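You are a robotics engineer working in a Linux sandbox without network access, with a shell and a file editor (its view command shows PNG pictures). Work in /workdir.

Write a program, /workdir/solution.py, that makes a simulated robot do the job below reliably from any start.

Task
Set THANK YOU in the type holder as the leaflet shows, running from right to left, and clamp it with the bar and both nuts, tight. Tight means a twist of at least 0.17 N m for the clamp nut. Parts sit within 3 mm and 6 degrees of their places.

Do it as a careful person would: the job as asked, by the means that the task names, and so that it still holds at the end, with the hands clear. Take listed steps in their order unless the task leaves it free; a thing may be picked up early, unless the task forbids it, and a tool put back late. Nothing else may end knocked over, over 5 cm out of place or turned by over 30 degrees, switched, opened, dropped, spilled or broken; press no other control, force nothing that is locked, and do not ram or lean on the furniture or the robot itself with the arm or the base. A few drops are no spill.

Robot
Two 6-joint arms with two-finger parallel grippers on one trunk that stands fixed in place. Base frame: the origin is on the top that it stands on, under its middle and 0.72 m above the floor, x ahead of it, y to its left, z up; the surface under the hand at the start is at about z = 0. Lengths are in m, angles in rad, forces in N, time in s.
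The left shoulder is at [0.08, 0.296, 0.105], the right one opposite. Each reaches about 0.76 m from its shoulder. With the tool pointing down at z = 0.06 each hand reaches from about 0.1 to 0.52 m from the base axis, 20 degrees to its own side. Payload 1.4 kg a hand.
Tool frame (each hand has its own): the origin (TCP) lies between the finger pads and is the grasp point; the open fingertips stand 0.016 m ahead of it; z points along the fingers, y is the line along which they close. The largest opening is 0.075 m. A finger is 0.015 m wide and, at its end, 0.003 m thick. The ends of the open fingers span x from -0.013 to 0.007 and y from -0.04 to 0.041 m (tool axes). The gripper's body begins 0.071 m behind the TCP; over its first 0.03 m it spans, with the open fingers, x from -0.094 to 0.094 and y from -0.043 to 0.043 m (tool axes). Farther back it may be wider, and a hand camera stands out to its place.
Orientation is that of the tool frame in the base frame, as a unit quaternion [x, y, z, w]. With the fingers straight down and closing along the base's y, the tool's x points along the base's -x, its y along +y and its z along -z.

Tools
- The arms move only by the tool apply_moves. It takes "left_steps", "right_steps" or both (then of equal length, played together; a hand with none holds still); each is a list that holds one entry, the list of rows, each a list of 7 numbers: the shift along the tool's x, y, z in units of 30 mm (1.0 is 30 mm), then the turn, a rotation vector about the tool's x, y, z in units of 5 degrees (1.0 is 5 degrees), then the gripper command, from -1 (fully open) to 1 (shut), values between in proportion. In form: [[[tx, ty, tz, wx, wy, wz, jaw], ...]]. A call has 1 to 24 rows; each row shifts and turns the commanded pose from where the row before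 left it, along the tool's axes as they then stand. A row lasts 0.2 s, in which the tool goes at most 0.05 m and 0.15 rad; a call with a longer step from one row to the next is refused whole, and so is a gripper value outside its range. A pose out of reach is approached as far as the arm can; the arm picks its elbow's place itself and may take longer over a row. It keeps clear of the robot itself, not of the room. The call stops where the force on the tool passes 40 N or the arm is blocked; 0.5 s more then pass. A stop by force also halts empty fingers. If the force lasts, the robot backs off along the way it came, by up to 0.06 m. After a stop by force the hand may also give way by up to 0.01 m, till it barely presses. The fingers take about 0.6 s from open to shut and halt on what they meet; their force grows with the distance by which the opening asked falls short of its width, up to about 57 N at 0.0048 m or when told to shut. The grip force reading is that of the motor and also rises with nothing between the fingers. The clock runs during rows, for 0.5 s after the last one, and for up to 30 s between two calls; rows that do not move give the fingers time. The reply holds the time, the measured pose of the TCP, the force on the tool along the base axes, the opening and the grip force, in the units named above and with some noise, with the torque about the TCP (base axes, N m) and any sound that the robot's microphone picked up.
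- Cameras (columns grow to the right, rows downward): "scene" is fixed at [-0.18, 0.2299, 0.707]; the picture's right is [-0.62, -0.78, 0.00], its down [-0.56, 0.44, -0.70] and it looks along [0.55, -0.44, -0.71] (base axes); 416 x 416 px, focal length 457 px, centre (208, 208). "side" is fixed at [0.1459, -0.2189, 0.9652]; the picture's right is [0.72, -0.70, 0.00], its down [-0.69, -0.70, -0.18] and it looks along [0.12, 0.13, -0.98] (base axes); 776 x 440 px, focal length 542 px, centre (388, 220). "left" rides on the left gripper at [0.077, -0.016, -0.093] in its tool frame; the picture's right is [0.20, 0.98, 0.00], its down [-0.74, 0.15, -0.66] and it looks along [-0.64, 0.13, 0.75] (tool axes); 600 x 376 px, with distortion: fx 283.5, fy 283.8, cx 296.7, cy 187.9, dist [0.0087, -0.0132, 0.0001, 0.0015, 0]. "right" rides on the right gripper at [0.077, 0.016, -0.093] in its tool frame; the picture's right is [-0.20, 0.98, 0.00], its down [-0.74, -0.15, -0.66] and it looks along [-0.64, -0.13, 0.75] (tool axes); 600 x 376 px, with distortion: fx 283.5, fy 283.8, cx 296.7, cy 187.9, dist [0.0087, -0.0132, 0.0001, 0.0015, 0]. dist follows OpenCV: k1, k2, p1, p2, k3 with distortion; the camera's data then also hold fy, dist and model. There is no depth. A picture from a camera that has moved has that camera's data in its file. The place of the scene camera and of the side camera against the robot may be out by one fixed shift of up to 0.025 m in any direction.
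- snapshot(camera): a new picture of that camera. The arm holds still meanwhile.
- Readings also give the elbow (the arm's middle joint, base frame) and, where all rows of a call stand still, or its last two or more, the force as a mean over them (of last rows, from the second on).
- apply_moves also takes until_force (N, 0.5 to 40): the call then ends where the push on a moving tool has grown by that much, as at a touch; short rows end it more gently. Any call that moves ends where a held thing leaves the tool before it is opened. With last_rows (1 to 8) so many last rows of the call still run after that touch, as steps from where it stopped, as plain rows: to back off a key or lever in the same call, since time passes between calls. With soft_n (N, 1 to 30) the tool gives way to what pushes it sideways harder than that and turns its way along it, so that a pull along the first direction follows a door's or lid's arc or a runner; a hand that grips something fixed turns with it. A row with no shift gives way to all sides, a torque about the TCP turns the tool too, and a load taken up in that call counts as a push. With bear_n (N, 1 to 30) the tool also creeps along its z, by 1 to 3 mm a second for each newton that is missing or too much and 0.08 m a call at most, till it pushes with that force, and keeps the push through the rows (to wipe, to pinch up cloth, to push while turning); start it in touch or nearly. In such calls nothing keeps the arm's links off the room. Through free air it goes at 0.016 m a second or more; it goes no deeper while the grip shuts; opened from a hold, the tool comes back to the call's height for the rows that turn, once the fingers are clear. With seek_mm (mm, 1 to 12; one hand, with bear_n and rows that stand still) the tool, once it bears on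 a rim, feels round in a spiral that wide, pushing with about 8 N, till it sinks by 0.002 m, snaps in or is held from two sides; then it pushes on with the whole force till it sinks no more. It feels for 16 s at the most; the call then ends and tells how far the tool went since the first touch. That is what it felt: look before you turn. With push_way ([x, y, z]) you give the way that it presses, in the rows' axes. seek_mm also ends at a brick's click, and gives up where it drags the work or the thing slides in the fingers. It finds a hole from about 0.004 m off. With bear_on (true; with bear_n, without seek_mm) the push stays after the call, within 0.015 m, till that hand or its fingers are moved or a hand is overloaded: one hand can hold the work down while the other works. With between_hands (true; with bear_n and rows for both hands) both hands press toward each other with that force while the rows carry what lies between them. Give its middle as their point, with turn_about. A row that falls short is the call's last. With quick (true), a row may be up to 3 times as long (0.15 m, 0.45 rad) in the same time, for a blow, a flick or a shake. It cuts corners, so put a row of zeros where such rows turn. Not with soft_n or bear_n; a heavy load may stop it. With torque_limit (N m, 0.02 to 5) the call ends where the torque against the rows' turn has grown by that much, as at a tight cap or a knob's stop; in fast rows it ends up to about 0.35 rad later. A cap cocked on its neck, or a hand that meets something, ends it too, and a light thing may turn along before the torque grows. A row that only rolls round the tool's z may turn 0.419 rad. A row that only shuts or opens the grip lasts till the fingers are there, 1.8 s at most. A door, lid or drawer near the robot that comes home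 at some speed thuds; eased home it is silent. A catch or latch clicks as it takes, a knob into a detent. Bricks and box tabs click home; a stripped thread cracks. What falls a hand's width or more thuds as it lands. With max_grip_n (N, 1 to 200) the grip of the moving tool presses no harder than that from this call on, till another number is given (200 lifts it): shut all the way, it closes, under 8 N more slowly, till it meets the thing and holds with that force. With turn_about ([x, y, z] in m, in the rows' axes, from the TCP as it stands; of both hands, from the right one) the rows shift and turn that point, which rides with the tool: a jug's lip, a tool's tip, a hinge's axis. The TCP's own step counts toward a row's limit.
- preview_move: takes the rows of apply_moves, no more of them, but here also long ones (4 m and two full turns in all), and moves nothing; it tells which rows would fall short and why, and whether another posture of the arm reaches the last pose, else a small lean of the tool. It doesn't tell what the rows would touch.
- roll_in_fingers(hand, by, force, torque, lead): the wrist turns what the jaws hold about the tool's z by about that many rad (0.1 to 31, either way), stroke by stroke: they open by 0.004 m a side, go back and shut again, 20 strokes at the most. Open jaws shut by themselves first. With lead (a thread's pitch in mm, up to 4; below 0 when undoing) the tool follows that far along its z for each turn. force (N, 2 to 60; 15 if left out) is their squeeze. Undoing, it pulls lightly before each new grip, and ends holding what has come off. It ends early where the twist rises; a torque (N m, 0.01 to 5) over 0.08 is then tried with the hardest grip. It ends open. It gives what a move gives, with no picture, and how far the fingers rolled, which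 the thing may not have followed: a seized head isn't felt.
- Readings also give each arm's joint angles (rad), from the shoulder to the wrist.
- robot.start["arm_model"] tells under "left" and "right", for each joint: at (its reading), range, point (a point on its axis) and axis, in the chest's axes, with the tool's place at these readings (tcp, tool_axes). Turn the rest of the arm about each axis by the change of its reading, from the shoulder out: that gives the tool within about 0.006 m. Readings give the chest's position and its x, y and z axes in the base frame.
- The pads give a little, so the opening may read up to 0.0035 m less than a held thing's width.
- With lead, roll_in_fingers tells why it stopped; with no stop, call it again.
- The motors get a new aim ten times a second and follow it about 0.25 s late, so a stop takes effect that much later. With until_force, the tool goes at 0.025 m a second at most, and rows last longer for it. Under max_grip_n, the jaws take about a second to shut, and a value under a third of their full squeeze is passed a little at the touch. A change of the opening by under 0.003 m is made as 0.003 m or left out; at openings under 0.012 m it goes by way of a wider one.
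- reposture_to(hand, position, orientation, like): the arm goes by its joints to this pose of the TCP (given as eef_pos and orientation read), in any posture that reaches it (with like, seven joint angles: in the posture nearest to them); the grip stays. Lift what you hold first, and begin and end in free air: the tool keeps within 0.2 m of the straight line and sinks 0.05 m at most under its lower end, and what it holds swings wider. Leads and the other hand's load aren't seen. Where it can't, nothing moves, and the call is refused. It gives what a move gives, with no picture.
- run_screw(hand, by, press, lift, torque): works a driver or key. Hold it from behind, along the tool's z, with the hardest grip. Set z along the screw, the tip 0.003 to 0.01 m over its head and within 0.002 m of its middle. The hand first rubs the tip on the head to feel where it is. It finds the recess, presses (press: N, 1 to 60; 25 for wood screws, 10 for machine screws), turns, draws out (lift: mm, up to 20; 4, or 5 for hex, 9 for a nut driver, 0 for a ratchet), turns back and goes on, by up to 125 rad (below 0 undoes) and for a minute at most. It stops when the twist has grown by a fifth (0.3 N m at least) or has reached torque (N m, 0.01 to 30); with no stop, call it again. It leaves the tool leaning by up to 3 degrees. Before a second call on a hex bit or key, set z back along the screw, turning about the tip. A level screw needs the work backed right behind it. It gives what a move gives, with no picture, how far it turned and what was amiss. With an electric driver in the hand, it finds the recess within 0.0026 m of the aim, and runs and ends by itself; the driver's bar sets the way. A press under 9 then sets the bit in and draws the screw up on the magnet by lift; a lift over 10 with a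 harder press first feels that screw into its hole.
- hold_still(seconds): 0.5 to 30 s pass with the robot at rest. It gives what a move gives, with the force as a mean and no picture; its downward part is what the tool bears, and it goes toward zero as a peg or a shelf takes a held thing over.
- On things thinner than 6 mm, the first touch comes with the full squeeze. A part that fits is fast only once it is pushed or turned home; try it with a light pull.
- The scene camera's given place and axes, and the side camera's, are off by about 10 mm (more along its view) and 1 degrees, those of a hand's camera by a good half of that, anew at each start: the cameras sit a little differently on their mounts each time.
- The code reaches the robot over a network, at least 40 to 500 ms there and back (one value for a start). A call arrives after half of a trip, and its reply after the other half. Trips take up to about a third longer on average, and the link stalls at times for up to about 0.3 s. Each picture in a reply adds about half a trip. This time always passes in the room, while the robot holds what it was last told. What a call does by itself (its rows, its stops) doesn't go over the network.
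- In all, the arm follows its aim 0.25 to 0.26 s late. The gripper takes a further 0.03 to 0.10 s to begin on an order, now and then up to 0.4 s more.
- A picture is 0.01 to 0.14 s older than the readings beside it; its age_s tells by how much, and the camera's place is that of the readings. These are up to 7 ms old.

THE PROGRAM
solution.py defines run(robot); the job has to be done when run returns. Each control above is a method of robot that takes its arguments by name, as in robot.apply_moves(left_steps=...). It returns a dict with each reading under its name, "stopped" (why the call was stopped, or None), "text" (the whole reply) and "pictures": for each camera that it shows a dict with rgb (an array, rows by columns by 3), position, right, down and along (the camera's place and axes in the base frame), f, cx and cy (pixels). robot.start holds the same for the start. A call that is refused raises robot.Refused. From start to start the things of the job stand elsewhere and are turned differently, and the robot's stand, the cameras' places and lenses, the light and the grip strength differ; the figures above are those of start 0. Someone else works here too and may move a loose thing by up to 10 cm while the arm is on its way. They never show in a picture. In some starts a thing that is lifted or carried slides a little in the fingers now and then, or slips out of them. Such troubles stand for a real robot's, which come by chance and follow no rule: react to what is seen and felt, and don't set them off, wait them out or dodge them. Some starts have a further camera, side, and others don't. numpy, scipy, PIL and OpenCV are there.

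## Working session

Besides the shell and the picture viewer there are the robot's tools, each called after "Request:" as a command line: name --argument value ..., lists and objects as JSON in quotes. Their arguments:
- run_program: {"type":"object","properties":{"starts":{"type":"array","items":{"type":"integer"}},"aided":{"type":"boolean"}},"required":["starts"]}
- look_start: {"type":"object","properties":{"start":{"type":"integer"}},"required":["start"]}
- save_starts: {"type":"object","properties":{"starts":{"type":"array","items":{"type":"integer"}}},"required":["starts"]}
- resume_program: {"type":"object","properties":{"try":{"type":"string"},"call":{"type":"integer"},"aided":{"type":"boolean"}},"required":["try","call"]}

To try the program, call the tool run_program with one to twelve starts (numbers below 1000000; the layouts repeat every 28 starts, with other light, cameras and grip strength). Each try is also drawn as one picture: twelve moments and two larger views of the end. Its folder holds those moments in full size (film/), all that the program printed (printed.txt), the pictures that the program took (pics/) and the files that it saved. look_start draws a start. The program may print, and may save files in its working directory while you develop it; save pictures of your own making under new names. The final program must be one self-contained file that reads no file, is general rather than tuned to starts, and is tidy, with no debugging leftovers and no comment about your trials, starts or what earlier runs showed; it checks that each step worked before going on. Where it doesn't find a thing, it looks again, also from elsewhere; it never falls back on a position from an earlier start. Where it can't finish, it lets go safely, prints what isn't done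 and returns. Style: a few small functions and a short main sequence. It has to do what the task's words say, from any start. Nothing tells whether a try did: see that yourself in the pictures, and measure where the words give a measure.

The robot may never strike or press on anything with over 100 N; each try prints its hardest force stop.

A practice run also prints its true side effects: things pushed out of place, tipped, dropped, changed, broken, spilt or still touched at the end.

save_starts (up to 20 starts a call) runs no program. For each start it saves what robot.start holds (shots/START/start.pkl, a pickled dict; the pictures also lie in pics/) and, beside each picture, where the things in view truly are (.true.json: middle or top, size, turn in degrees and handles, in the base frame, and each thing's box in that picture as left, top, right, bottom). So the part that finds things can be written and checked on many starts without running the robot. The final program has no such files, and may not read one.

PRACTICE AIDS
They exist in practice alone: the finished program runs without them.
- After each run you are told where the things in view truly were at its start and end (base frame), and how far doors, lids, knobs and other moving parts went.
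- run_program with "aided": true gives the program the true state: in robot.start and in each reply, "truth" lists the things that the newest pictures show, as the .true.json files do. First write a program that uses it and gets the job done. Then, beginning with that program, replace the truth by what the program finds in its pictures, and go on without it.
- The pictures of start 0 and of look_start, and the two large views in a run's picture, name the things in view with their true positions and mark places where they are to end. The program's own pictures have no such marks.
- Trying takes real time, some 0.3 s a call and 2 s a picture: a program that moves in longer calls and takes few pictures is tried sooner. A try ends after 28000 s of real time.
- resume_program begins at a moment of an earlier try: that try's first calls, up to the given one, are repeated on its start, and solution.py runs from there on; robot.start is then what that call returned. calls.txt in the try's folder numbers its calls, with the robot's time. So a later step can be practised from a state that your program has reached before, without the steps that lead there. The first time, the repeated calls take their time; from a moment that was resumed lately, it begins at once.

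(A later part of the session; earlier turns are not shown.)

```bash
cd /workdir; cat src/a_geometry.py src/b_view.py
```

```text
"""Set THANK YOU in the type holder and clamp it with the bar and both nuts.

All poses are 4x4 matrices in the holder's frame: the origin lies on the table under the
holder's middle, x runs to the right along the slot, y away from the robot, z up. The hand
camera is located against the mat and the holder in every picture, which also calibrates
the arm; parts are found by fitting their edges.
"""
import contextlib
import copy
import functools
import itertools

import cv2
import numpy as np
from scipy.spatial import ConvexHull
from scipy.spatial.transform import Rotation

MM = 0.001
DEG = np.pi / 180
EX, EY, EZ = np.eye(3)


class Trouble(Exception):
    """A step did not work out."""


# ---------------------------------------------------------------- poses and solids

def unit(v):
    return v / (np.linalg.norm(v, axis=-1, keepdims=True) + 1e-12)


def frame(turn=(0, 0, 0), place=(0, 0, 0)):
    """Poses from rotation vectors and positions."""
    turn, place = np.broadcast_arrays(np.asarray(turn, float), np.asarray(place, float))
    pose = np.zeros(turn.shape[:-1] + (4, 4))
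    pose[..., :3, :3] = Rotation.from_rotvec(np.array(turn).reshape(-1, 3)).as_matrix().reshape(turn.shape + (3,))
    pose[..., :3, 3], pose[..., 3, 3] = place, 1
    return pose


def from_axes(x, z, place=(0, 0, 0)):
    """Poses with the given z axis and the x axis nearest to the given one."""
    x, z, place = np.broadcast_arrays(np.asarray(x, float), unit(np.asarray(z, float)), place)
    y = unit(np.cross(z, x))
    pose = frame(place=place)
    pose[..., :3, :3] = np.stack([np.cross(y, z), y, z], -1)
    return pose


def inv(pose):
    return np.linalg.inv(pose)


def carry(pose, points):
    return np.asarray(points) @ pose[..., :3, :3].swapaxes(-1, -2) + pose[..., None, :3, 3]


def gap(a, b):
    """Shift and rotation vector that lead from pose b to pose a."""
    turn = a[..., :3, :3] @ b[..., :3, :3].swapaxes(-1, -2)
    turn = Rotation.from_matrix(turn.reshape(-1, 3, 3)).as_rotvec().reshape(turn.shape[:-1])
    return np.concatenate([a[..., :3, 3] - b[..., :3, 3], turn], -1)


def nudge(pose, step):
    """The inverse of gap: shift a pose and turn it about its own origin."""
    moved = frame(step[..., 3:]) @ pose
    moved[..., :3, 3] = pose[..., :3, 3] + step[..., :3]
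    return moved


def shifted(pose, shift):
    return frame(place=shift) @ pose


def heading(angle):
    return np.stack([np.cos(angle), np.sin(angle), np.zeros_like(angle)], -1)


def grid(*axes):
    return np.stack(np.meshgrid(*axes, indexing='ij'), -1).reshape(-1, len(axes)).astype(float)


def outline(x, y, z):
    """The closed, counter-clockwise corner list of a level rectangle."""
    return np.array([[x[i], y[j], z] for i, j in ((0, 0), (1, 0), (1, 1), (0, 1), (0, 0))], float)


def along(lines, step):
    """Evenly spaced points and their directions on polylines, as an (n, 2, 3) array."""
    samples = []
    for line in lines:
        for a, b in itertools.pairwise(np.asarray(line, float)):
            n = max(1, round(np.linalg.norm(b - a) / step))
            samples += [(a + (b - a) * (k + .5) / n, unit(b - a)) for k in range(n)]
    return np.array(samples)


class Solid:
    """A convex body."""

    def __init__(self, corners):
        self.corners = np.asarray(corners, float)
        planes = np.unique(ConvexHull(self.corners).equations.round(6) + 0., axis=0)
        self.normals, self.offsets = planes[:, :3], planes[:, 3]

    def moved(self, pose):
        return Solid(carry(pose, self.corners))

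    def distance(self, points):
        """A lower bound of the distance, negative inside."""
        return (points @ self.normals.T + self.offsets).max(-1)

    def hides(self, points, eye, grow):
        """Whether the body, grown by a margin, stands between the points and the eye."""
        near = points @ self.normals.T + self.offsets - grow
        far = (eye @ self.normals.T + self.offsets - grow)[..., None, :]
        cross = near / np.where(near == far, 1e-12, near - far)
        return np.where(near > 0, np.where(far < near, cross, 2), 0).max(-1) < np.where(far > 0, np.where(near > 0, 0, cross), 1).min(-1)


def box(x, y, z):
    return Solid(grid(x, y, z))


# ---------------------------------------------------------------- the work place and the hand

MAT_X, MAT_Y, MAT_Z = (-.2692, .2694), (-.0797, .1692), .008
HOLDER_X, HOLDER_Y, HOLDER_Z = (-.1221, .1221), (-.0381, .0381), .030
SLOT_X, SLOT_Y, SLOT_Z = (-.0739, .0739), (-.01435, .0092), .021
MAT, HOLDER = box(MAT_X, MAT_Y, (0, MAT_Z)), box(HOLDER_X, HOLDER_Y, (MAT_Z, HOLDER_Z))
MAT_EDGES = along([outline(MAT_X, MAT_Y, MAT_Z)], .005)
HOLDER_EDGES = along([outline(HOLDER_X, HOLDER_Y, HOLDER_Z)[::-1]], .003)
SLOT_EDGES = along([outline(SLOT_X, SLOT_Y, HOLDER_Z)], .002)
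MAT_LINES = along([[(x, -.075, MAT_Z), (x, .165, MAT_Z)] for x in .0195 + .0254 * np.arange(-11, 10)] +
                  [[(-.265, y, MAT_Z), (.265, y, MAT_Z)] for y in .0075 + .0254 * np.arange(-3, 7)], .008)

OPEN = .075
TIP, FRONT = .016, .0065
FINGER_OUTER = MM * np.array([(6.5, 3.22, 15), (6.5, 5.18, 4), (6.5, 6.96, -6), (6.5, 9.59, -15),
                              (6.5, 15.85, -30), (6.5, 20.83, -42)])
FINGER_INNER = MM * np.array([(6.5, 0, 16), (-4.7, 0, 16), (-23.73, .47, -5), (-43.55, 1.55, -30)])
FINGER = [MM * np.array(part) for part in (
    [(6.5, 0, 16), (-4.7, 0, 16), (6.5, 3, 16), (-4.7, 3, 16), (6.5, 1, -10), (6.5, 7.7, -10), (-27.7, .7, -10), (-27.7, 7.7, -10)],
    [(6.5, 1, -10), (6.5, 7.7, -10), (-27.7, .7, -10), (-27.7, 7.7, -10), (6.5, 3, -48), (6.5, 24.5, -48), (-62, 3, -48), (-62, 24.5, -48)],
    [(6.5, 3, -48), (6.5, 25.5, -48), (-94, 3, -52), (-94, 25.5, -52), (6.5, 3, -71), (6.5, 25.5, -71), (-94, 3, -71), (-94, 25.5, -71)])]
PALM = box((-.094, .016), (-.065, .065), (-.105, -.0635))


def both_fingers(points, width):
    return [points * [1, side, 1] + [0, side * width / 2, 0] for side in (1, -1)]


def hand_solids(width):
    return [Solid(corners) for part in FINGER for corners in both_fingers(part, width)] + [PALM]


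# ---------------------------------------------------------------- pictures and edge fitting

def blur(image, sigma):
    return cv2.GaussianBlur(image, (0, 0), sigma)


def slopes(image):
    return cv2.Sobel(image, -1, 1, 0, scale=1 / 8), cv2.Sobel(image, -1, 0, 1, scale=1 / 8)


def doubled(normal):
    """Directions with their angle doubled, so that opposite ones agree."""
    x, y = normal[..., 0], normal[..., 1]
    return np.stack([x * x - y * y, 2 * x * y], -1)


class View:
    """A picture with its camera's pose and the hand that stands in front of it."""

    def __init__(self, picture, width=OPEN):
        self.picture, self.rgb = picture, np.asarray(picture['rgb'])
        self.size = np.array(self.rgb.shape[1::-1])
        self.focal = np.array([picture['f'], picture.get('fy', picture['f'])])
        self.centre = np.array([picture['cx'], picture['cy']]) - .5
        self.dist = np.array(picture.get('dist', np.zeros(5)), float)
        self.read = self.pose = from_axes(picture['right'], picture['along'], picture['position'])
        self.width, self.mount = width, None

    @property
    def eye(self):
        return self.pose[:3, 3]

    @property
    def tool(self):
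        return self.pose @ inv(self.mount)

    def project(self, points):
        local = (points - self.eye) @ self.pose[:3, :3]
        flat = np.clip(local[..., :2] / np.maximum(local[..., 2:], 1e-3), -3, 3)
        x, y = flat[..., 0], flat[..., 1]
        r = np.minimum(x * x + y * y, 2.2)
        k1, k2, p1, p2, k3 = self.dist
        gain = 1 + r * (k1 + r * (k2 + r * k3))
        bent = [x * gain + 2 * p1 * x * y + p2 * (r + 2 * x * x), y * gain + p1 * (r + 2 * y * y) + 2 * p2 * x * y]
        return np.stack(bent, -1) * self.focal + self.centre

    def inside(self, pixels, border=3):
        return ((pixels > border) & (pixels < self.size - 1 - border)).all(-1)

    def sample(self, image, pixels):
        """Read an image of any scale at pixel positions."""
        at = ((pixels + .5) * (image.shape[1] / self.size[0]) - .5).astype(np.float32).reshape(-1, 2)
        rows = np.resize(at, (len(at) // 1024 + 1, 1024, 2))
        values = cv2.remap(image, rows, None, cv2.INTER_LINEAR).reshape((-1,) + image.shape[2:])
        return values[:len(at)].reshape(pixels.shape[:-1] + image.shape[2:])

    @functools.lru_cache(maxsize=40)
    def field(self, name):
        return getattr(self, name)().astype(np.float32)

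    def free(self):
        """1 where the room is seen, 0 on the hand and at the picture's border."""
        mask = np.ones(self.rgb.shape[:2], np.uint8)
        if self.mount is not None:
            for solid in hand_solids(self.width):
                pixels = self.project(carry(self.tool, solid.corners)).round().astype(np.int32)
                cv2.fillConvexPoly(mask, cv2.convexHull(pixels), 0)
        return cv2.erode(mask, np.ones((7, 7)), borderValue=0)

    def greenness(self):
        red, green, _ = cv2.split(blur(self.rgb.astype(np.float32), 1))
        return (green - red) / (green + red + 20)

    def borders(self):
        """The fall of the greenness: the outlines of the mat and of what lies on it."""
        return np.dstack(slopes(-self.field('greenness'))) * self.field('free')[..., None] / .025

    def lines(self):
        """Thin bright lines, by strength and doubled direction."""
        gx, gy = slopes(np.log(blur(self.rgb.astype(np.float32).mean(2), .8) + 15))
        (xx, xy), (_, yy) = slopes(gx), slopes(gy)
        return np.dstack([yy - xx, -2 * xy]) / .008

    def edges(self):
        """Colour edges at twice the resolution, by strength and doubled direction."""
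        image = cv2.resize(blur(self.rgb.astype(np.float32), .6), None, fx=2, fy=2, interpolation=cv2.INTER_CUBIC)
        gx, gy = slopes(image)
        field = blur(np.dstack([(gx * gx - gy * gy).sum(2), 2 * (gx * gy).sum(2)]), .8)
        field /= np.sqrt(np.linalg.norm(field, axis=2, keepdims=True)) + 1e-6
        return field / (.03 * cv2.resize(blur(self.rgb.astype(np.float32).mean(2), 5) + 40, None, fx=2, fy=2))[..., None]

    def rough(self):
        """Edges of capped strength, blurred for a search."""
        field = self.field('edges')
        return cv2.resize(blur(field / np.maximum(1, np.linalg.norm(field, axis=2, keepdims=True)), 2), tuple(self.size))

    def sees(self, points, solids=()):
        """Whether points are in the picture and hidden neither by the hand nor by the solids."""
        seen = self.inside(self.project(points))
        for solid in solids:
            seen[seen] = ~solid.hides(points[seen], self.eye, -.2 * MM)
        if self.mount is not None:
            doubt = seen & (self.sample(self.field('free'), self.project(points)) < .5)
            local, hidden = carry(inv(self.tool), points[doubt]), False
            for solid in hand_solids(self.width):
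                hidden = hidden | solid.hides(local, self.mount[:3, 3], .5 * MM)
            seen[doubt] = ~hidden
        return seen

    def normals(self, points, directions):
        """Pixels of edge points, the edges' normals there, and their length in pixels per metre."""
        pixels = self.project(points)
        run = (self.project(points + 1e-4 * directions) - pixels) / 1e-4
        return pixels, unit(run[..., ::-1] * [-1, 1]), np.linalg.norm(run, axis=-1)

    def hits(self, name, points, directions, reach):
        """Where a field peaks across model edges.

        Gives each point's pixels per metre of shift along the three axes, and the offsets and
        strengths of the peaks on its normal.
        """
        pixels, normal, _ = self.normals(points, directions)
        step = .5 if reach < 5 else 1
        offsets = np.arange(-reach - step, reach + 1.5 * step, step)
        values = self.sample(self.field(name), pixels[..., None, :] + offsets[:, None] * normal[..., None, :])
        values = np.einsum('...sk,...k->...s', values, (normal if name == 'borders' else doubled(normal)).astype(np.float32))
        a, b, c = values[..., :-2], values[..., 1:-1], values[..., 2:]
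        strength = np.where((b > a) & (b >= c) & (b > .2), np.minimum(b, 1 + .1 * b), 0)
        place = offsets[1:-1] + step * .5 * (a - c) / np.minimum(a - 2 * b + c, -1e-6)
        best = np.argsort(-strength, -1)[..., :3 if reach < 10 else 8]
        lever = [((self.project(points + 1e-5 * axis) - pixels) * normal).sum(-1) / 1e-5 for axis in np.eye(3)]
        return np.stack(lever, -1), np.take_along_axis(place, best, -1), np.take_along_axis(strength, best, -1)


def twist_rows(lever, points, pivot):
    """How edge points move across their edges as their body shifts, and turns about a pivot."""
    return np.concatenate([lever, np.cross(points - pivot, lever)], -1)


def settle(rows, places, strengths, sigmas, stiffness, pull, weights=1.):
    """The step that best lays edge points on their peaks, with ever narrower matching.

    Gives the step, the information matrix and each point's support, from 0 to about 1.
    """
    step = np.zeros(rows.shape[:-2] + rows.shape[-1:])
    for sigma in sigmas:
        miss = places - rows @ step[..., None]
        share = strengths * np.exp(-.5 * (miss / sigma) ** 2)
        share *= np.asarray(weights)[..., None] / (share.sum(-1, keepdims=True) + .25) / sigma ** 2
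        information = (rows.swapaxes(-1, -2) * share.sum(-1)[..., None, :]) @ rows + stiffness
        force = ((share * places).sum(-1)[..., None] * rows).sum(-2) + pull
        step = np.linalg.solve(information, force[..., None])[..., 0]
    miss = places - rows @ step[..., None]
    return step, information, (np.minimum(strengths, 1) * np.exp(-.5 * (miss / sigma) ** 2)).max(-1)


def landmarks(view, reach):
    """The mat's and the holder's edges in a view: rows for the camera's pose, and the peaks."""
    kinds = [('borders', MAT_EDGES), ('borders', HOLDER_EDGES)] if reach > 10 else [
        ('borders', MAT_EDGES), ('edges', HOLDER_EDGES), ('edges', SLOT_EDGES), ('lines', MAT_LINES)]
    found = []
    for name, model in kinds:
        points, directions = model[view.sees(model[:, 0], [HOLDER])].swapaxes(0, 1)
        lever, places, strengths = view.hits(name, points, directions, reach)
        found.append((-twist_rows(lever, points, view.eye), places, strengths))
    return [np.concatenate(column) for column in zip(*found)]


def find_mat(pictures):
    """The holder's frame in the robot's, roughly, from the fixed cameras."""
    cells = grid(np.arange(-.3, .9, .01), np.arange(-.8, .8, .01), [MAT_Z])
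    green = []
    for view in map(View, pictures):
        pixels = view.project(cells)
        green.append(np.clip(view.sample(view.field('greenness'), pixels) * 8, -.5, 1) * view.inside(pixels))
    green = np.mean(green, 0).reshape(120, 160).astype(np.float32)
    best = []
    for angle in np.arange(0, 360, 2) * DEG:
        x, y, _ = (grid(np.arange(-35, 36), np.arange(-35, 36), [0]) * .01 @ frame(angle * EZ)[:3, :3]).T
        beyond = np.maximum(np.abs(x) - MAT_X[1], np.abs(y - np.mean(MAT_Y)) - np.ptp(MAT_Y) / 2)
        holder = (np.abs(x) < HOLDER_X[1]) & (np.abs(y) < HOLDER_Y[1])
        match = cv2.filter2D(green, -1, np.where(holder, -1., np.where(beyond < 0, 1., -1. * (beyond < .04))).reshape(71, 71))
        match = np.where(cells @ heading(angle + np.pi / 2) > 0, match.ravel(), -np.inf)
        best.append((match.max(), angle, cells[match.argmax()] * [1, 1, 0]))
    _, angle, place = max(best, key=lambda entry: entry[0])
    return frame(angle * EZ, place)


def find_mount(views, nominal):
    """The hand camera's true pose in the tool frame, from the open fingers in its pictures."""
    lines = [FINGER_OUTER[:3], FINGER_OUTER[3:], FINGER_INNER, MM * np.array([(6.5, .7, 16), (6.5, 2.2, 16)])]
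    points, directions = along([side for line in lines for side in both_fingers(line, OPEN)], 1.5 * MM).swapaxes(0, 1)
    view = View(dict(views[0].picture))
    view.pose = nominal
    view.field = {name: np.median([other.field(name) for other in views], 0) for name in ('edges', 'rough')}.get
    shifts = grid(*[np.arange(-24, 25, 1.5) * MM] * 3)
    wanted = doubled(view.normals(points, directions)[1])
    score = [(view.sample(view.field('rough'), view.project(points - part[:, None])) * wanted).sum((1, 2))
             for part in np.array_split(shifts, 16)]
    view.pose = shifted(nominal, shifts[np.concatenate(score).argmax()])
    stiffness = np.diag(np.repeat([.02, .003], 3) ** -2)
    for reach in (4, 3, 2):
        lever, places, strengths = view.hits('edges', points, directions, reach)
        step, _, support = settle(-twist_rows(lever, points, view.eye), places, strengths,
                                  np.geomspace(reach / 2, .5, 5), stiffness, stiffness @ gap(nominal, view.pose))
        view.pose = nudge(view.pose, step)
    if support.mean() < .5:
        raise Trouble('the fingers are not recognised in the hand camera')
    return view.pose
```

```bash
cd /workdir; cat src/c_arm.py src/d_motion.py
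```

```text
# ---------------------------------------------------------------- the arm

BAND = DEG * np.array([.35, 1.1, .8, .78, .78, .65])
PLAY = DEG * np.array([.16, .05, .03, .09, .14, .06])
LEADS, JERK = np.outer([-1, 1], BAND + PLAY), .2 * DEG
SOME_JOINTS = grid(*[(0, 1)] * 6)[1:]
SPREAD = np.repeat([.025, .008, .015, .03, .02, .06, .0008, .001, .003, .0012], [2, 1, 2, 1, 3, 3, 6, 3, 3, 6])


class Chain:
    """The nominal kinematics of an arm in the robot's frame."""

    def __init__(self, start, side):
        model, chest = start['arm_model'][side], np.array(start['chest position'])
        self.rest, self.limits, points, axes = (np.delete(np.array(model[key], float), 2, 0)
                                                for key in ('at', 'range', 'point', 'axis'))
        self.points, self.axes = points + chest, unit(axes)
        self.home = from_axes(model['tool_axes'][0], model['tool_axes'][2], model['tcp'] + chest)

    def links(self, joints):
        turns = frame(self.axes * (joints - self.rest)[..., None]) @ frame(place=-self.points)
        turns[..., :3, 3] += self.points
        return np.stack(list(itertools.accumulate(np.moveaxis(turns, -3, 0), np.matmul)), -3)

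    def forward(self, joints):
        return self.links(joints)[..., -1, :, :] @ self.home

    def inverse(self, goals, seed=None):
        """Joint angles for tool poses, and how far they stay from their limits (negative: no solution)."""
        if seed is None:
            out = goals[..., :3, 3] - .19 * goals[..., :3, 2] - .044 * goals[..., :3, 0] - self.points[0]
            seed = [0, .2, 1.5, 1.2, 1.57, 0] + np.arctan2(out[..., 1:2], out[..., :1]) * self.axes[0, 2] * np.eye(6)[0]
            near = inv(self.forward(seed)) @ goals
            seed[..., 5] = np.arctan2(near[..., 1, 0], near[..., 0, 0]) * np.sign(self.axes[5] @ self.home[:3, 2])
        joints = np.broadcast_to(seed, goals.shape[:-2] + (6,))
        for _ in range(14):
            links = self.links(joints)
            pose = links[..., -1, :, :] @ self.home
            miss = gap(goals, pose)
            if np.abs(miss).max(initial=0) < 1e-6:
                break
            axes = (links[..., :3, :3] @ self.axes[..., None])[..., 0]
            slope = twist_rows(axes, carry(links, self.points[:, None])[..., 0, :], pose[..., None, :3, 3])[..., [3, 4, 5, 0, 1, 2]]
            step = np.linalg.solve(slope @ slope.swapaxes(-1, -2) + 1e-5 * np.eye(6), slope @ miss[..., None])[..., 0]
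            joints = joints + step * .5 / np.maximum(.5, np.abs(step).max(-1, keepdims=True))
        room = np.minimum(joints - self.limits[:, 0] - [0, 0, .25, 0, .3, 0], self.limits[:, 1] - joints).min(-1)
        return joints, np.where(np.abs(miss).max(-1) < 1e-4, room, -1)


class Arm:
    """An arm with its camera, calibrated in the holder's frame as it goes."""

    def __init__(self, robot, side, holder):
        self.robot, self.side, self.chain = robot, side, Chain(robot.start, side)
        self.base, self.state, self.doubt = inv(holder), np.zeros(30), np.diag(SPREAD ** 2)
        self.nominal = self.mount = inv(self.chain.home) @ View(robot.start['pictures'][side]).read
        self.reply, self.joints, self.lag = robot.start, self.chain.rest, np.zeros(6)
        self.aim, self.seen, self.opening, self.adrift = self.chain.rest, self.chain.rest, OPEN, True
        self.leads, self.walls = LEADS, []

    def reading(self, name):
        return np.array(self.reply[f'{self.side}_{name}'])

    @property
    def width(self):
        return float(self.reading('gripper_width'))

    def ends(self, state):
        return nudge(self.base, state[..., :6]), frame(state[..., 21:24], state[..., 18:21])

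    def bend(self, state, lag):
        """The links' angles less the motors'."""
        return state[..., 6:12] + state[..., 24:] - lag * (PLAY + state[..., 12:18])

    def tool_at(self, joints, lag=0, state=None):
        state = self.state if state is None else state
        base, flange = self.ends(state)
        return base @ self.chain.forward(joints + self.bend(state, lag)) @ flange

    @property
    def tool(self):
        return self.tool_at(self.joints, self.lag)

    def solve(self, tools, seed=None):
        """Motor angles for true tool poses, and their room to the limits."""
        base, flange = self.ends(self.state)
        joints = self.chain.inverse(inv(base) @ tools @ inv(flange), seed)[0] - self.bend(self.state, 0)
        miss = np.abs(gap(self.tool_at(joints), tools)).max(-1)
        return joints, np.where(miss < 1e-4, self.chain.inverse(self.chain.forward(joints), joints)[1], -1)

    def track(self, joints):
        self.lag = np.clip(self.lag + (joints - self.joints) / PLAY, -1, 1)
        self.joints = joints

    def call(self, name, **arguments):
        self.reply = getattr(self.robot, name)(**arguments)
        self.track(np.delete(self.reading('joint angles'), 2))

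    def rows(self, aims):
        """The rows of a move that takes the motors' aims through the given angles."""
        poses = self.chain.forward(np.vstack([self.aim, aims]))
        rows = gap(inv(poses[:-1]) @ poses[1:], np.eye(4)) / np.repeat([.03, 5 * DEG], 3)
        return np.c_[rows, np.full(len(rows), 1 - 2 * self.opening / OPEN)]

    def between(self, aims, pace=1.):
        """Joint angles a row apart, on straight lines through the given ones."""
        steps = []
        for a, b in itertools.pairwise([self.aim, *aims]):
            probe = self.chain.forward(np.linspace(a, b, 17))
            speed = np.linalg.norm(gap(probe[1:], probe[:-1]).reshape(16, 2, 3), axis=2) / [.045, .14]
            steps += list(np.linspace(a, b, int(16 * speed.max() / pace) + 2)[1:])
        return steps

    def allows(self, *goals):
        """Whether the arm can go through the postures without meeting the robot."""
        self.anchor()
        steps = self.between(goals)
        rows = self.rows([part[-1] for part in np.array_split(steps, min(24, len(steps)))])
        with contextlib.suppress(self.robot.Refused):
            return 'every row is in reach' in self.robot.preview_move(**{f'{self.side}_steps': [rows.tolist()]})['text']
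        return False

    def play(self, aims, pace=1., **options):
        """Send the motors' aims through the given angles and let the arm settle."""
        rows = self.rows(self.between(aims, pace) + 3 * [aims[-1]])
        for part in np.array_split(rows, -(-len(rows) // 24)):
            self.call('apply_moves', **{f'{self.side}_steps': [part.tolist()]}, **options)
            cut = self.reply['stopped'] or next((key for key in self.reply if 'out of reach' in key), None)
            if cut:
                self.aim, self.adrift = self.joints, True
                raise Trouble(cut)
        self.aim = aims[-1]

    def grip(self, opening, force=200):
        """Work the fingers. The arm may relax meanwhile, so its commanded pose is not known afterwards."""
        self.anchor()
        self.opening = opening
        with contextlib.suppress(Trouble):
            self.play([self.aim], max_grip_n=force)
        self.aim, self.adrift = self.joints, True

    def anchor(self):
        """After a call was cut short, make the commanded pose known again."""
        if self.adrift:
            pose, joints = self.chain.forward(self.joints), self.joints
            with contextlib.suppress(self.robot.Refused):
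                self.call('reposture_to', hand=self.side, position=pose[:3, 3].tolist(), like=np.insert(joints, 2, 0).tolist(),
                          orientation=Rotation.from_matrix(pose[:3, :3]).as_quat().tolist())
                self.aim, self.adrift = joints, False

    @property
    def posture(self):
        """The joint angles, less the play that the last move has taken up."""
        return self.joints + self.bend(self.state, self.lag) - self.bend(self.state, 0)

    def swing(self, *goals, free=True, **options):
        """Move through postures, leading each motor by its friction; moves in free air tell how much that is."""
        self.anchor()
        aims, lead = [], self.aim - self.posture
        for a, b in itertools.pairwise([self.posture, *goals]):
            ways = np.array([a - b, b - a]) > .05 * DEG
            lead, before = np.select(ways, self.leads, lead), lead
            aims += [a + lead, b + lead][int(np.all(lead == before)):]
        self.play(aims, **options)
        if free:
            lesson = (.25 * ways + .2 * ways.any(0)) * np.clip(b - self.posture, -.8 * DEG, .8 * DEG)
            self.leads = np.clip(LEADS + .98 * (self.leads - LEADS) + lesson, LEADS - 1.3 * DEG, LEADS + 1.3 * DEG)

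    def postures(self, tools):
        joints, room = self.solve(np.asarray(tools), self.joints)
        if np.any(room < 0):
            raise Trouble('a pose is out of reach')
        return joints

    def follow(self, *tools):
        """Go gently through tool poses at which the hand may touch something."""
        self.swing(*self.postures(tools), free=False, pace=.3)

    def slopes(self, posture):
        """How the tool moves with each joint."""
        return gap(self.tool_at(posture + 1e-5 * np.eye(6)), self.tool_at(posture)) / 1e-5

    def reach(self, tool, leeway, tries=5):
        """Bring the tool near a pose in free air. The joints jerk, so as few as possible do the correcting."""
        self.swing(self.postures(tool))
        for _ in range(tries):
            print('  miss', gap(self.tool, tool) * np.repeat([1000, 57.3], 3))  #DEV
            miss = gap(tool, self.tool) / leeway
            if np.linalg.norm(miss) < 1:
                break
            slopes = self.slopes(self.posture) / leeway * SOME_JOINTS[..., None]
            steps = np.linalg.solve(slopes @ slopes.swapaxes(1, 2) + np.eye(6) / (3 * DEG) ** 2, slopes @ miss[:, None])
            left = ((miss - (steps * slopes).sum(1)) ** 2).sum(1) + ((slopes * JERK) ** 2).sum((1, 2))
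            self.swing(self.posture + steps[left.argmin(), :, 0])

    def snapshot(self):
        view = View(self.robot.snapshot(camera=self.side)['pictures'][self.side], self.width)
        self.track(self.chain.inverse(view.read @ inv(self.nominal), self.joints)[0])
        view.joints, view.lag, view.mount = self.joints, self.lag, self.mount
        return view

    def predict(self, view):
        """Set a view's pose from the calibration; gives that pose's slope by the calibration's terms."""
        poses = self.tool_at(view.joints, view.lag, self.state + 1e-6 * np.eye(31, 30, -1)) @ self.mount
        view.pose, view.mount = poses[0], self.mount
        return gap(poses[1:], poses[0]).T / 1e-6

    def locate(self, view):
        """Fit a view to the mat and the holder, and learn from it if enough of their edges are found."""
        keep = np.r_[np.ones(24), np.full(6, np.exp(-np.abs(view.joints - self.seen).max() / .3 - .1))]
        self.state, self.seen = self.state * keep, view.joints
        self.doubt = self.doubt * np.outer(keep, keep) + np.diag((1 - keep ** 2) * SPREAD ** 2)
        slope = self.predict(view)
        stiffness = inv(slope @ self.doubt @ slope.T + np.diag(np.repeat([.1 * MM, .0003], 3) ** 2))
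        expected = view.pose
        for reaches, trust in (((6, 2.5), 1), ((20, 11, 6, 2.5), .2), ((50, 35, 20, 11, 6, 2.5), .05)):
            view.pose = expected
            for reach in reaches:
                step, information, support = settle(*landmarks(view, reach), np.geomspace(reach / 2, max(.6, reach / 10), 5),
                                                    trust * stiffness, trust * stiffness @ gap(expected, view.pose), .1)
                view.pose = nudge(view.pose, step)
            view.support = support.sum() / (len(support) + 10)
            if view.support > .5:
                break
        else:
            view.pose = expected
            return view
        information += (1 - trust) * stiffness
        view.note = trust, gap(view.pose, expected)  #DEV
        gain = self.doubt @ slope.T @ stiffness
        self.state = self.state + gain @ gap(view.pose, expected)
        self.doubt = self.doubt - gain @ (inv(stiffness) - inv(information)) @ gain.T
        return view

    def anneal(self, views, state):
        """Fit the calibration to some views, from a first guess. Gives the share of edges found, and the result."""
        stiffness, self.state = np.diag(SPREAD ** -2), state
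        for reach in (90, 70, 50, 35, 25, 16, 11, 8, 5, 4):
            found = []
            for view in views:
                slope = self.predict(view)
                rows, places, strengths = landmarks(view, reach)
                found.append((rows @ slope, places, strengths))
            step, _, support = settle(*map(np.concatenate, zip(*found)), np.geomspace(reach / 2, reach / 4, 4), stiffness,
                                      -stiffness @ self.state, .1)
            self.state = self.state + step
        return support.mean(), self.state

    def calibrate(self, views):
        """Find the camera's mount, the arm's base and the joints' offsets from a few views of the mat."""
        self.mount = find_mount(views, self.nominal)
        guesses = np.vstack([np.zeros(30), *[side * np.diag(SPREAD)[[0, 1, 9]] for side in (1, -1)]])
        fits = [self.anneal(views, guess) for guess in guesses]
        print(np.array([fit[0] for fit in fits]))  #DEV
        self.state = max(fits, key=lambda fit: fit[0])[1]
        if np.median([self.locate(view).support for view in views]) < .5:
            raise Trouble('the mat is not recognised')


# ---------------------------------------------------------------- moving and looking

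SAFE_Z = .062
RESTS = [box((x - .004, x + .004), (.095, .145), (MAT_Z, .018)) for x in (-.07, .07)]
STUD_X, STUD_Y, STUD_Z = (.104, -.104), -.022, .042
STUDS = [box((x - .003, x + .003), (STUD_Y - .003, STUD_Y + .003), (HOLDER_Z, STUD_Z)) for x in STUD_X]
WRIST = [box((-.01, .105), (-.005, .04), (-.135, -.088)), box((-.09, 0), (-.045, .045), (-.27, -.105))]


def down(yaw, pitch=0., roll=0.):
    """Tool poses with the fingers down and the camera looking along a heading."""
    yaw, pitch, roll = (np.asarray(angle)[..., None] for angle in (yaw, pitch, roll))
    return frame(yaw * EZ) @ np.diag([-1., 1, -1, 1]) @ frame(pitch * EY) @ frame(roll * EX)


def lifted(tools, height):
    """Tool poses drawn upward, in the plane of the fingers."""
    closing = tools[..., :3, 1]
    return shifted(tools, unit(EZ - closing * closing[..., 2:]) * height)


def leaflet(left=-.33, right=.3):
    return Solid([(x, y, z) for x in (left, right) for y, z in ((.209, 0), (.4, .265), (.42, 0))])


def furniture(arm):
    """The robot's pole and the arm's own foot."""
    base, foot = arm.ends(arm.state)[0], arm.chain.points[0] * (1 - EZ)
    ring = heading(np.arange(12) * np.pi / 6)
    return [Solid(carry(base, np.vstack([ring * radius, ring * radius + height * EZ]) + place))
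            for place, radius, height in ((0, .055, .045), (0, .043, .12), (0, .028, .8), (foot, .045, .15))]


def hull(arm, load=()):
    """Points that span the hand and its load, in the tool frame."""
    return np.vstack([solid.corners for solid in hand_solids(max(arm.opening, arm.width)) + WRIST] + list(load))


def aloft(arm, tools, load=(), height=SAFE_Z):
    """Whether the hand and its load are above all parts and off the tall things."""
    points = carry(tools, hull(arm, load))
    return (points[..., 2].min(-1) > height) & np.all([solid.distance(points).min(-1) > .008 for solid in arm.walls], 0)


def raised(arm, joints, load=()):
    """The nearest posture above the given one from which the arm can travel."""
    tool = arm.tool_at(joints)
    rise = max(0, SAFE_Z + .01 - carry(tool, hull(arm, load))[:, 2].min())
    out = unit((tool[:3, 3] - carry(arm.base, arm.chain.points)[0]) * (1 - EZ))
    steps = [np.r_[rise * EZ, np.cross(out, EZ) * lean] for lean in np.arange(0, 25, 3) * DEG]
    options, room = arm.solve(nudge(np.tile(tool, (len(steps), 1, 1)), np.array(steps)), joints)
    return options[np.argmax(np.minimum(room, .02))] if room.max() > 0 else joints


def route(arm, goal, load=(), then=()):
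    """Postures that lead to a goal over all that lies on the table; none if it or those after it can't be reached."""
    start, end = raised(arm, arm.joints, load), raised(arm, goal, load)
    middle = arm.solve(shifted(down(np.pi / 2), [0, -.03, .13]))[0]
    for blend in (0, .25, .5, .75, 1):
        vias = [np.r_[(posture + blend * (middle - posture))[:5], posture[5]] for posture in (start, end)]
        way = [start, *vias, end]
        path = np.concatenate([np.linspace(a, b, 12)[1:-1] for a, b in itertools.pairwise(way) if np.any(a != b)] + [vias])
        if (blend == 1 or aloft(arm, arm.tool_at(path), load, SAFE_Z - .008).all()) and arm.allows(*way, goal, *then):
            return [*way, goal]
    return []


def approach(arm, tools, height, load=()):
    """Travel to a height over the first of some tool poses that the arm can come down to; gives its index."""
    for index, tool in enumerate(tools):
        (hover, low), room = arm.solve(np.stack([lifted(tool, height), tool]))
        if room.min() > 0 and (way := route(arm, hover, load, [low])):
            arm.swing(*way)
            return index
    raise Trouble('there is no way to a pose')


def viewpoints(arm, targets, distance, step):
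    """Postures from which the camera sees one of the targets just ahead of the fingers."""
    turns = down(*(grid(np.arange(0, 360, step), [-18, 5, 28], [-25, 0, 25]) * DEG).T)
    rays = [(-.42, 0, .91)] + [(-.5, side, 1.03) for side in (-.4, 0, .4)] * (len(targets) < 5)
    spots = arm.mount[:3, 3] + distance * np.array(rays)
    tools = (frame(place=targets)[:, None, None] @ turns[:, None] @ frame(place=-spots)).reshape(-1, 4, 4)
    tools = tools[aloft(arm, tools, height=.05)]
    joints, room = arm.solve(tools)
    return joints[room > .06], tools[room > .06]


def choose_views(arm, targets, cells, distance, count, known=()):
    """Postures that show the cells well and from different sides, in a short order."""
    joints, tools = viewpoints(arm, targets, distance, 20 if len(targets) < 5 else 40)
    if not len(joints):
        return []
    lens = View(arm.robot.start['pictures'][arm.side])
    lens.pose, lens.mount = arm.mount, arm.mount

    def worth(tool):
        pixels = lens.project(carry(inv(tool), cells))
        rays = cells - (tool @ arm.mount)[..., None, :3, 3]
        sharp = np.minimum(1, distance / np.linalg.norm(rays, axis=-1)) ** 3 * -unit(rays)[..., 2]
        return sharp * lens.sample(cv2.erode(lens.field('free'), np.ones((25, 25)), borderValue=0), pixels), unit(rays)

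    def served(gains, rays, gain, ray):
        return gains * (1 - gain * (.45 + .55 * np.exp(-np.linalg.norm(rays - ray, axis=-1) / .5)))

    gains, rays = worth(tools)
    gains *= (1 - .8 * (1 + tools[:, 2, 2]))[:, None]
    for view in known:
        gains = served(gains, rays, *worth(view.tool))
    chosen, order = [], [arm.joints]
    for _ in range(min(count, len(joints))):
        best = (gains.sum(1) / (1 + .1 * np.abs(joints - arm.joints).max(1))).argmax()
        gains = served(gains, rays, *worth(tools[best]))
        chosen.append(joints[best])
    while chosen:
        order.append(chosen.pop(np.argmin(np.abs((chosen - order[-1]) * [3, 3, 3, 1, 1, 1]).max(1))))
    return order[1:]


def look(arm):
    return arm.locate(arm.snapshot())


def take_views(arm, postures):
    views = []
    for posture in postures:
        with contextlib.suppress(Trouble):
            if way := route(arm, posture):
                arm.swing(*way)
                views.append(look(arm))
    return views


def park(arm):
    """Lean the idle arm back, so that its hand clears the leaflet, and turn it away."""
    arm.swing(*[np.r_[turn, lean, arm.joints[2:]] for turn, lean in ((arm.joints[0], -.8), (-.8, -.8), (-1.4, -.3))])


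def prepare(robot):
    """Park the left arm and calibrate the right one over the mat."""
    pictures = robot.start['pictures']
    holder = find_mat([pictures[name] for name in ('scene', 'side') if name in pictures])
    park(Arm(robot, 'left', holder))
    arm, views = Arm(robot, 'right', holder), []
    for x, y, yaw in ((.17, -.07, 90), (.1, -.02, 30), (-.05, -.02, 20), (-.12, -.07, 90), (-.1, .04, 165), (.08, .01, 130)):
        joints, room = arm.solve(shifted(down(yaw * DEG + np.array([0, -.3, .3, -.6])), [x, y, .12]))
        with contextlib.suppress(Trouble):
            if room.max() > .03:
                arm.swing(joints[np.argmax(room > .03)])
                views.append(arm.snapshot())
    arm.calibrate(views)
    arm.walls = [leaflet(), *furniture(arm)]
    return arm, views
```

```bash
cd /workdir; cat src/e_parts.py
```

```text
# ---------------------------------------------------------------- the parts and their recognition

def arc(x, y, a, b, turn=(0, 360)):
    return (heading(np.linspace(*turn, 13) * DEG)[:, :2] * (a, b) + (x, y)).tolist()


WIDTHS = dict(T=13, H=14.7, A=15.6, N=14.8, K=13.8, Y=13.6, O=16, U=14.3)
STROKES = dict(T=[[(-1, 1), (1, 1)], [(0, 1), (0, -1)]], H=[[(-1, -1), (-1, 1)], [(1, -1), (1, 1)], [(-1, 0), (1, 0)]],
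               A=[[(-1, -1), (0, 1), (1, -1)], [(-.6, -.35), (.6, -.35)]], N=[[(-1, 1), (-1, -1), (1, 1), (1, -1)]],
               K=[[(1, -1), (1, 1)], [(-1, 1), (1, -.2)], [(-1, -1), (.35, .15)]], O=[arc(0, 0, 1, 1)],
               Y=[[(-1, 1), (0, 0), (1, 1)], [(0, 0), (0, -1)]], U=[[(-1, 1), *arc(0, -.28, 1, .72, (180, 360)), (1, 1)]])
FACE = grid(np.arange(-6, 6.1, .75), np.arange(-5.25, 10.6, .75), [22.3]) * MM
UPRIGHT, ON_SIDE, ON_END = [np.zeros(3)], [90 * DEG * EY, -90 * DEG * EY], [-90 * DEG * EX, 180 * DEG * EY, 66 * DEG * EX]


class Shape:
    """A part's solids, its edges and the turns in which it can rest. The origin is under its middle."""

    def __init__(self, name, solids, lines, rests, step=2 * MM, marks=()):
        self.name, self.solids, self.rests = name, solids, frame(rests)
        self.edges, self.step = np.vstack([along(lines, step), *[along([line], .6 * MM) for line in marks]]), step
        self.corners = np.vstack([solid.corners for solid in solids])
        self.middle = EZ * self.corners[:, 2].max() / 2

    def shown(self, poses, view):
        """Which edge points the part itself doesn't hide."""
        eye = carry(inv(poses), view.eye[None])[..., 0, :]
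        return ~np.any([solid.hides(self.edges[:, 0], eye, -.2 * MM) for solid in self.solids], 0)


def circle(x, z, radius, corners=16):
    return heading(np.linspace(0, 2 * np.pi, corners + 1)) * radius + [x, 0, z]


def type_shape(name, width, height):
    half, foot = width / 2, 9.2
    profile = [(-11.5, 0), (11.5, 0), (11.5, height), (-6.5, height), (-6.5, foot), (-11.5, foot), (-11.5, 0)]
    lines = [[(x, y, max(z, .6)) for y, z in profile] for x in (-half, half)]
    lines += list(np.swapaxes(lines, 0, 1)[:-1])
    solids = [Solid(MM * grid((-half, half), y, z)) for y, z in (((-6.5, 11.5), (0, height)), ((-11.5, 11.5), (0, foot)))]
    image = np.zeros((300, 300), np.uint8)
    for stroke in STROKES.get(name, ()):
        cv2.polylines(image, [((np.array(stroke) * (half - 2.4, 6.35) + (15, 17.6)) * 10).round().astype(np.int32)], False, 1, 29)
    for contour in cv2.findContours(image, cv2.RETR_LIST, cv2.CHAIN_APPROX_NONE)[0]:
        lines.append([(x / 10 - 15, y / 10 - 15, 22.3) for x, y in (*contour[::16, 0], contour[0, 0])])
    shape = Shape(name, solids, [np.array(line) * MM for line in lines], UPRIGHT + ON_SIDE + ON_END)
    shape.width, shape.height = width * MM, height * MM
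    shape.glyph = blur(image.astype(np.float32), 5)[tuple((FACE[:, 1::-1] / MM * 10 + 150).round().astype(int).T)]
    return shape


LETTERS = {name: type_shape(name, width, 21.2) for name, width in WIDTHS.items()}
UNREAD, SPACER = type_shape('unread letter', 14.4, 21.2), type_shape('spacer', 10, 20)
NUT_RADIUS = .0122
NUT = Shape('nut', [Solid(np.vstack([circle(0, z, NUT_RADIUS, 12)[1:] for z in (0, .008)]))],
            [circle(0, .008, NUT_RADIUS), circle(0, .0005, NUT_RADIUS), circle(0, .008, .003, 8)], UPRIGHT)
BAR = Shape('bar', [box((-.116, .116), (-.012, .012), (0, .004)), box((-.05, .05), (-.003, .003), (0, .012))],
            [outline((-.116, .116), (-.012, .012), z) for z in (0, .004)] + [outline((-.05, .05), (-.003, .003), z) for z in (.004, .0118)] +
            [circle(x, z, .0034, 8) for x in (-.104, .104) for z in (0, .004)], UPRIGHT + [138 * DEG * EX, -138 * DEG * EX], 4 * MM,
            [[(x, -.0025, z), (x, .0025, z)] for x in (-.05, .05) for z in (.004, .0118)])


class Part:
    """A shape at a pose, with the amount and the share of its edges that were seen there."""

    def __init__(self, shape, pose, score=0., support=0.):
        self.shape, self.pose, self.score, self.support = shape, pose, score, support

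    @property
    def middle(self):
        return carry(self.pose, self.shape.middle[None])[0]

    @property
    def solids(self):
        return [solid.moved(self.pose) for solid in self.shape.solids]


def ground(points):
    """The height of the table, the mat or the holder under points."""
    def within(x, y):
        return (points[..., 0] > x[0]) & (points[..., 0] < x[1]) & (points[..., 1] > y[0]) & (points[..., 1] < y[1])
    return np.select([within(SLOT_X, SLOT_Y), within(HOLDER_X, HOLDER_Y), within(MAT_X, MAT_Y)], [SLOT_Z, HOLDER_Z, MAT_Z])


def sight(shape, poses, view, solids):
    """A shape's edge points and directions for each pose, and how much each counts in a view."""
    points, directions = carry(poses, shape.edges[:, 0]), shape.edges[:, 1] @ poses[..., :3, :3].swapaxes(-1, -2)
    pixels, normal, scale = view.normals(points, directions)
    return points, directions, np.minimum(scale * shape.step / 3, 1) * shape.shown(poses, view) * view.sees(points, solids)


def refine(shape, poses, views, solids, spread, reaches=(4, 2.5, 2)):
    """Fit poses of a shape to the edges in some views; gives them as parts, the best first."""
    centring = frame(place=shape.middle)
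    start = poses = poses @ centring
    stiffness = np.diag(np.asarray(spread, float) ** -2)
    for reach in reaches:
        found = []
        for view in views:
            points, directions, weights = sight(shape, poses @ inv(centring), view, solids)
            lever, places, strengths = view.hits('edges', points, directions, reach)
            found.append((twist_rows(lever, points, poses[:, None, :3, 3]), places, strengths, weights))
        rows, places, strengths, weights = (np.concatenate(column, 1) for column in zip(*found))
        step, _, support = settle(rows, places, strengths, np.geomspace(reach / 2, .7, 4), stiffness, gap(start, poses) @ stiffness, .4 * weights)
        poses = nudge(poses, step)
    if shape is NUT:
        poses = from_axes(start[:, :3, 0], poses[:, :3, 2], poses[:, :3, 3])
    scores, shares = ((support - .35) * weights).sum(1), (support * weights).sum(1) / (weights.sum(1) + 1)
    return sorted(map(Part, [shape] * len(poses), poses @ inv(centring), scores, shares), key=lambda part: -part.score)


def grounded(shape, turns, place):
    """Turned poses of a shape, with their middle over a place and their lowest corner on it."""
    shift = place - carry(turns, shape.middle[None])[..., 0, :]
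    shift[..., 2] = place[2] - carry(turns, shape.corners)[..., 2].min(-1)
    return shifted(turns, shift)


def resting_poses(shape, place):
    """The ways a shape can stand or lie about a place, or lean there on the mat's edge."""
    yaws = frame(np.arange(0, 360 if shape is not NUT else 1, 10)[:, None] * DEG * EZ)
    turns = (yaws @ shape.rests[:, None]).reshape(-1, 4, 4)
    around = heading(np.arange(4) * np.pi / 2)
    options = [(turns, level) for level in set(ground(place + .014 * around))]
    for out in around:
        if ground(place + .016 * out) < MAT_Z <= ground(place - .026 * out):
            options += [(frame(np.cross(EZ, out) * tilt * DEG) @ turns[:3 * len(yaws)], 0) for tilt in (18, 29, 40)]
    return np.concatenate([grounded(shape, turns, np.r_[place[:2], level]) for turns, level in options])


def distinct(poses, costs, count):
    """The indices of the cheapest poses that differ clearly from one another."""
    best, order = [], np.argsort(costs)[:np.isfinite(costs).sum()]
    while len(best) < count and len(order):
        best.append(order[0])
        order = order[np.linalg.norm(gap(poses[order], poses[order[0]]) / np.repeat([.006, .2], 3), axis=1) > 1]
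    return best


def search(shape, poses, shifts, views, count):
    """The poses, each at its best shift, whose edges agree best with the views."""
    scores = 0
    for view in views:
        points, directions = carry(poses, shape.edges[:, 0]), shape.edges[:, 1] @ poses[:, :3, :3].swapaxes(-1, -2)
        pixels, normal, scale = view.normals(points, directions)
        weights = np.minimum(scale * shape.step / 3, 1) * shape.shown(poses, view)
        middle = points.mean((0, 1))
        moves = (view.project(middle + shifts) - view.project(middle)).astype(np.float32)
        values = view.sample(view.field('rough'), pixels.astype(np.float32).reshape(len(poses), 1, -1, 2) + moves[:, None])
        wanted = (doubled(normal) * weights[..., None]).astype(np.float32).reshape(len(poses), -1, 1)
        scores = scores + (values.reshape(len(poses), len(shifts), -1) @ wanted)[..., 0] - .15 * weights.sum(1, keepdims=True)
    best = distinct(poses, -scores.max(1), count)
    return shifted(poses[best], shifts[scores[best].argmax(1)])


def read(part, views, solids):
    """How well each glyph agrees with a letter's face."""
    points = carry(part.pose, FACE + grid([-.7, 0, .7], [-.7, 0, .7], [0])[:, None] * MM)
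    glyphs = unit(np.array([shape.glyph - shape.glyph.mean() for shape in LETTERS.values()]))
    total, weights = 0, .15
    for view in views:
        weight = max(0, unit(view.eye - points[4, 0]) @ part.pose[:3, 2] - .2) * view.sees(points[4], solids).mean() ** 4
        face = view.sample(view.rgb[..., 1], view.project(points)).astype(float)
        total = total + weight * (unit(face - face.mean(1, keepdims=True)) @ glyphs.T).max(0)
        weights += weight
    return total / weights


def nearest_views(views, place, solids, count=4):
    """The closest views that show the whole of a small part, from different sides."""
    probe = place + grid([-.01, .01], [-.01, .01], [0])
    views = [view for view in views if view.sees(probe, solids).all()]
    chosen = []
    while views and len(chosen) < count:
        rays = np.array([view.eye - place for view in views])
        alike = sum(np.exp(-np.linalg.norm(unit(rays) - unit(view.eye - place), axis=1) / .4) for view in chosen)
        chosen.append(views.pop(np.argmin(np.linalg.norm(rays, axis=1) * (1 + .5 * alike))))
    return chosen


LEVEL = [.004, .004, .0004, .01, .01, .15]
LOOSE = [.004, .004, .002, .12, .12, .15]


def bedded(part, views, solids):
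    """A part set exactly on level ground if it nearly is; one that is sunk into the ground counts for less."""
    shape, place = part.shape, part.middle
    ups = shape.rests[:, 2, :3]
    up = part.pose[:3, :3] @ ups[np.argmax(ups @ part.pose[2, :3])]
    corners = carry(part.pose, shape.corners)
    level = ground(place)
    if up[2] > np.cos(7 * DEG) and abs(corners[:, 2].min() - level) < 3 * MM:
        pose = grounded(shape, frame(np.cross(up, EZ)) @ part.pose, np.r_[place[:2], level])
        flat = refine(shape, pose[None], views, solids, LEVEL, (2.5, 2))[0]
        if flat.score > .85 * part.score:
            flat.score = max(flat.score, part.score)
            return flat
    part.score *= np.clip(1.25 + (corners[:, 2].min() - ground(corners).min()) / .004, .3, 1)
    return part


def recognise(place, views, solids):
    """The small part that best explains the views at a place."""
    shifts = grid(*[np.arange(-9, 10, 1.8) * MM] * 2, [0])
    parts = []
    for shape in (NUT, SPACER, UNREAD):
        poses = search(shape, resting_poses(shape, place), shifts, views[:3], 4 if shape is NUT else 12)
        parts += refine(shape, poses, views, solids, LOOSE, (3, 2))
    for part in [part for part in parts if part.shape is UNREAD]:
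        match = read(part, views, solids)
        if match.max() > .4:
            parts += refine(list(LETTERS.values())[match.argmax()], part.pose[None], views, solids, LOOSE, (2.5, 2))
    parts = [bedded(part, views, solids) for part in sorted(parts, key=lambda part: -part.score)[:6]]
    return max(parts, key=lambda part: part.score)


CELLS = grid(np.arange(-.42, .42, .002), np.arange(-.3, .25, .002), [0]).reshape(420, -1, 3)
CELLS[..., 2] = blur(np.where(ground(CELLS) > 0, .018, .008), 2)


def mosaic(views):
    """The mean logarithmic colour of the table's cells, and how well they are seen."""
    total, counts = 0, 0
    for view in views:
        pixels = view.project(CELLS)
        good = view.sample(view.field('free'), pixels) * (np.linalg.norm(CELLS - view.eye, axis=2) < .36)
        total, counts = total + good[..., None] * np.log(view.sample(view.rgb, pixels) + 5.), counts + good
    return total / (counts[..., None] + 1e-9), counts


def strangeness(colours, seen):
    """How far each cell's hue is from any blend of the mat's and the table's."""
    hues = colours[..., [0, 2]] - colours[..., 1:2]
    mat, table = (hues[seen & (ground(CELLS) == level)] for level in (MAT_Z, 0))
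    if min(len(mat), len(table)) < 100:
        return np.zeros(seen.shape)
    mat, table = np.median(mat, 0), np.median(table, 0)
    blend = np.clip((hues - mat) @ (table - mat) / np.sum((table - mat) ** 2), -.3, 1.3)
    return np.linalg.norm(hues - mat - blend[..., None] * (table - mat), axis=2) * seen


def clutter(views, solids):
    """A map of the table that is high where the views show edges that the solids don't explain."""
    total, counts = 0, 0
    for view in views:
        known = view.field('free').copy()
        for solid in solids:
            cv2.fillConvexPoly(known, cv2.convexHull(view.project(solid.corners).round().astype(np.int32)), 0)
        for line in (outline(MAT_X, MAT_Y, z) for z in (0, MAT_Z)):
            cv2.polylines(known, [view.project(along([line], .01)[:, 0]).round().astype(np.int32)], True, 0, 3)
        pixels = view.project(CELLS)
        valid = view.sample(cv2.erode(known, np.ones((5, 5))), pixels)
        edges = view.sample(np.clip(np.linalg.norm(view.field('edges'), axis=2) - .8, 0, 1), pixels)
        cover = blur(valid, 3)
        good = (cover > .4) & (np.linalg.norm(CELLS - view.eye, axis=2) < .36)
        total, counts = total + good * np.log(blur(edges * valid, 3) / (cover + .05) + .02), counts + good
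    return blur(np.exp((total + .5 * np.log(.02)) / (counts + .5)), 1)


def suspects(views, solids, walls):
    """Places where something unknown seems to lie, the most striking first."""
    colours, counts = mosaic(views)
    bare = np.all([solid.distance(CELLS * (1 - EZ) + solid.corners[:, 2].mean() * EZ) > .002 for solid in solids], 0)
    bare &= np.all([solid.distance(CELLS) > .006 for solid in walls], 0)
    strange = np.minimum(strangeness(colours, counts > .9), .35) * bare
    values = (clutter(views, solids) + 1.2 * np.maximum(0, blur(strange, 2.5) - blur(strange, 9))) * bare
    found = (values == cv2.dilate(values, np.ones((9, 9)))) & (values > .07)
    suspects.values = values  #DEV
    return CELLS[found][np.argsort(-values[found])]


def find_leaflet(views):
    """The leaflet is the stretch behind the mat that doesn't look like the table."""
    colours, counts = mosaic(views)
    band = CELLS[0, :, 1] > .225
    strange = ((np.minimum(strangeness(colours, counts > .9), .2) - .1) * (counts > .9))[:, band].mean(1)
    middle = CELLS[np.convolve(strange, np.ones(210), 'same').argmax(), 0, 0]
    return leaflet(middle - .215, middle + .215)


def fit_bar(middle, views, solids):
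    """The best fit of the bar about a guess of its middle's pose: first its roll and height, then its lengthwise place."""
    cover = [view.sees(carry(middle, BAR.edges[:, 0])).sum() / np.linalg.norm(view.eye - middle[:3, 3]) for view in views]
    views = [views[i] for i in np.argsort(cover)[-6:]]
    rolls = grid([0], [0], [-.005, .001, .007], DEG * np.array([0, 15, -15, 30, -30, 138, -138]), [0], [0])
    near = grid([0], [-.003, 0, .003], [-.004, 0, .004], [-.17, 0, .17], [0], [0])
    lengthwise = np.outer(np.arange(-3, 4) * .004, np.eye(6)[0])
    for steps, reaches in ((rolls, (9, 6, 4, 2.5)), (near, (4, 2.5, 2)), (lengthwise, (4, 2.5, 2))):
        poses = middle @ frame(steps[:, 3:], steps[:, :3]) @ frame(place=-BAR.middle)
        bar = refine(BAR, poses, views, solids, [.02, .02, .008, .1, .1, .1], reaches)[0]
        middle = bar.pose @ frame(place=BAR.middle)
    return bar


def find_bar(views, solids, walls):
    """The bar is a long dark strip with brighter ground on both sides."""
    colours, counts = mosaic(views)
    seen = (counts > .9) & (ground(CELLS) != SLOT_Z) & np.all([solid.distance(CELLS) > 0 for solid in walls], 0)
    dark = np.clip(np.median(colours[seen & (ground(CELLS) == MAT_Z), 1]) - colours[..., 1], 0, .6) * seen
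    guesses = []
    for yaw in np.arange(0, 180, 2) * DEG:
        x, y, _ = np.abs(grid(np.arange(-66, 67), np.arange(-66, 67), [0]) * .002 @ frame(yaw * EZ)[:3, :3]).T
        strip = np.select([(x < .116) & (y < .011), (x < .13) & (y < .024)], [1., -.6])
        match = cv2.filter2D(dark, -1, strip.reshape(133, 133), borderType=cv2.BORDER_CONSTANT)
        guesses.append((match.max(), frame(yaw * EZ, CELLS.reshape(-1, 3)[match.argmax()])))
    return fit_bar(max(guesses, key=lambda entry: entry[0])[1], views, solids)
```

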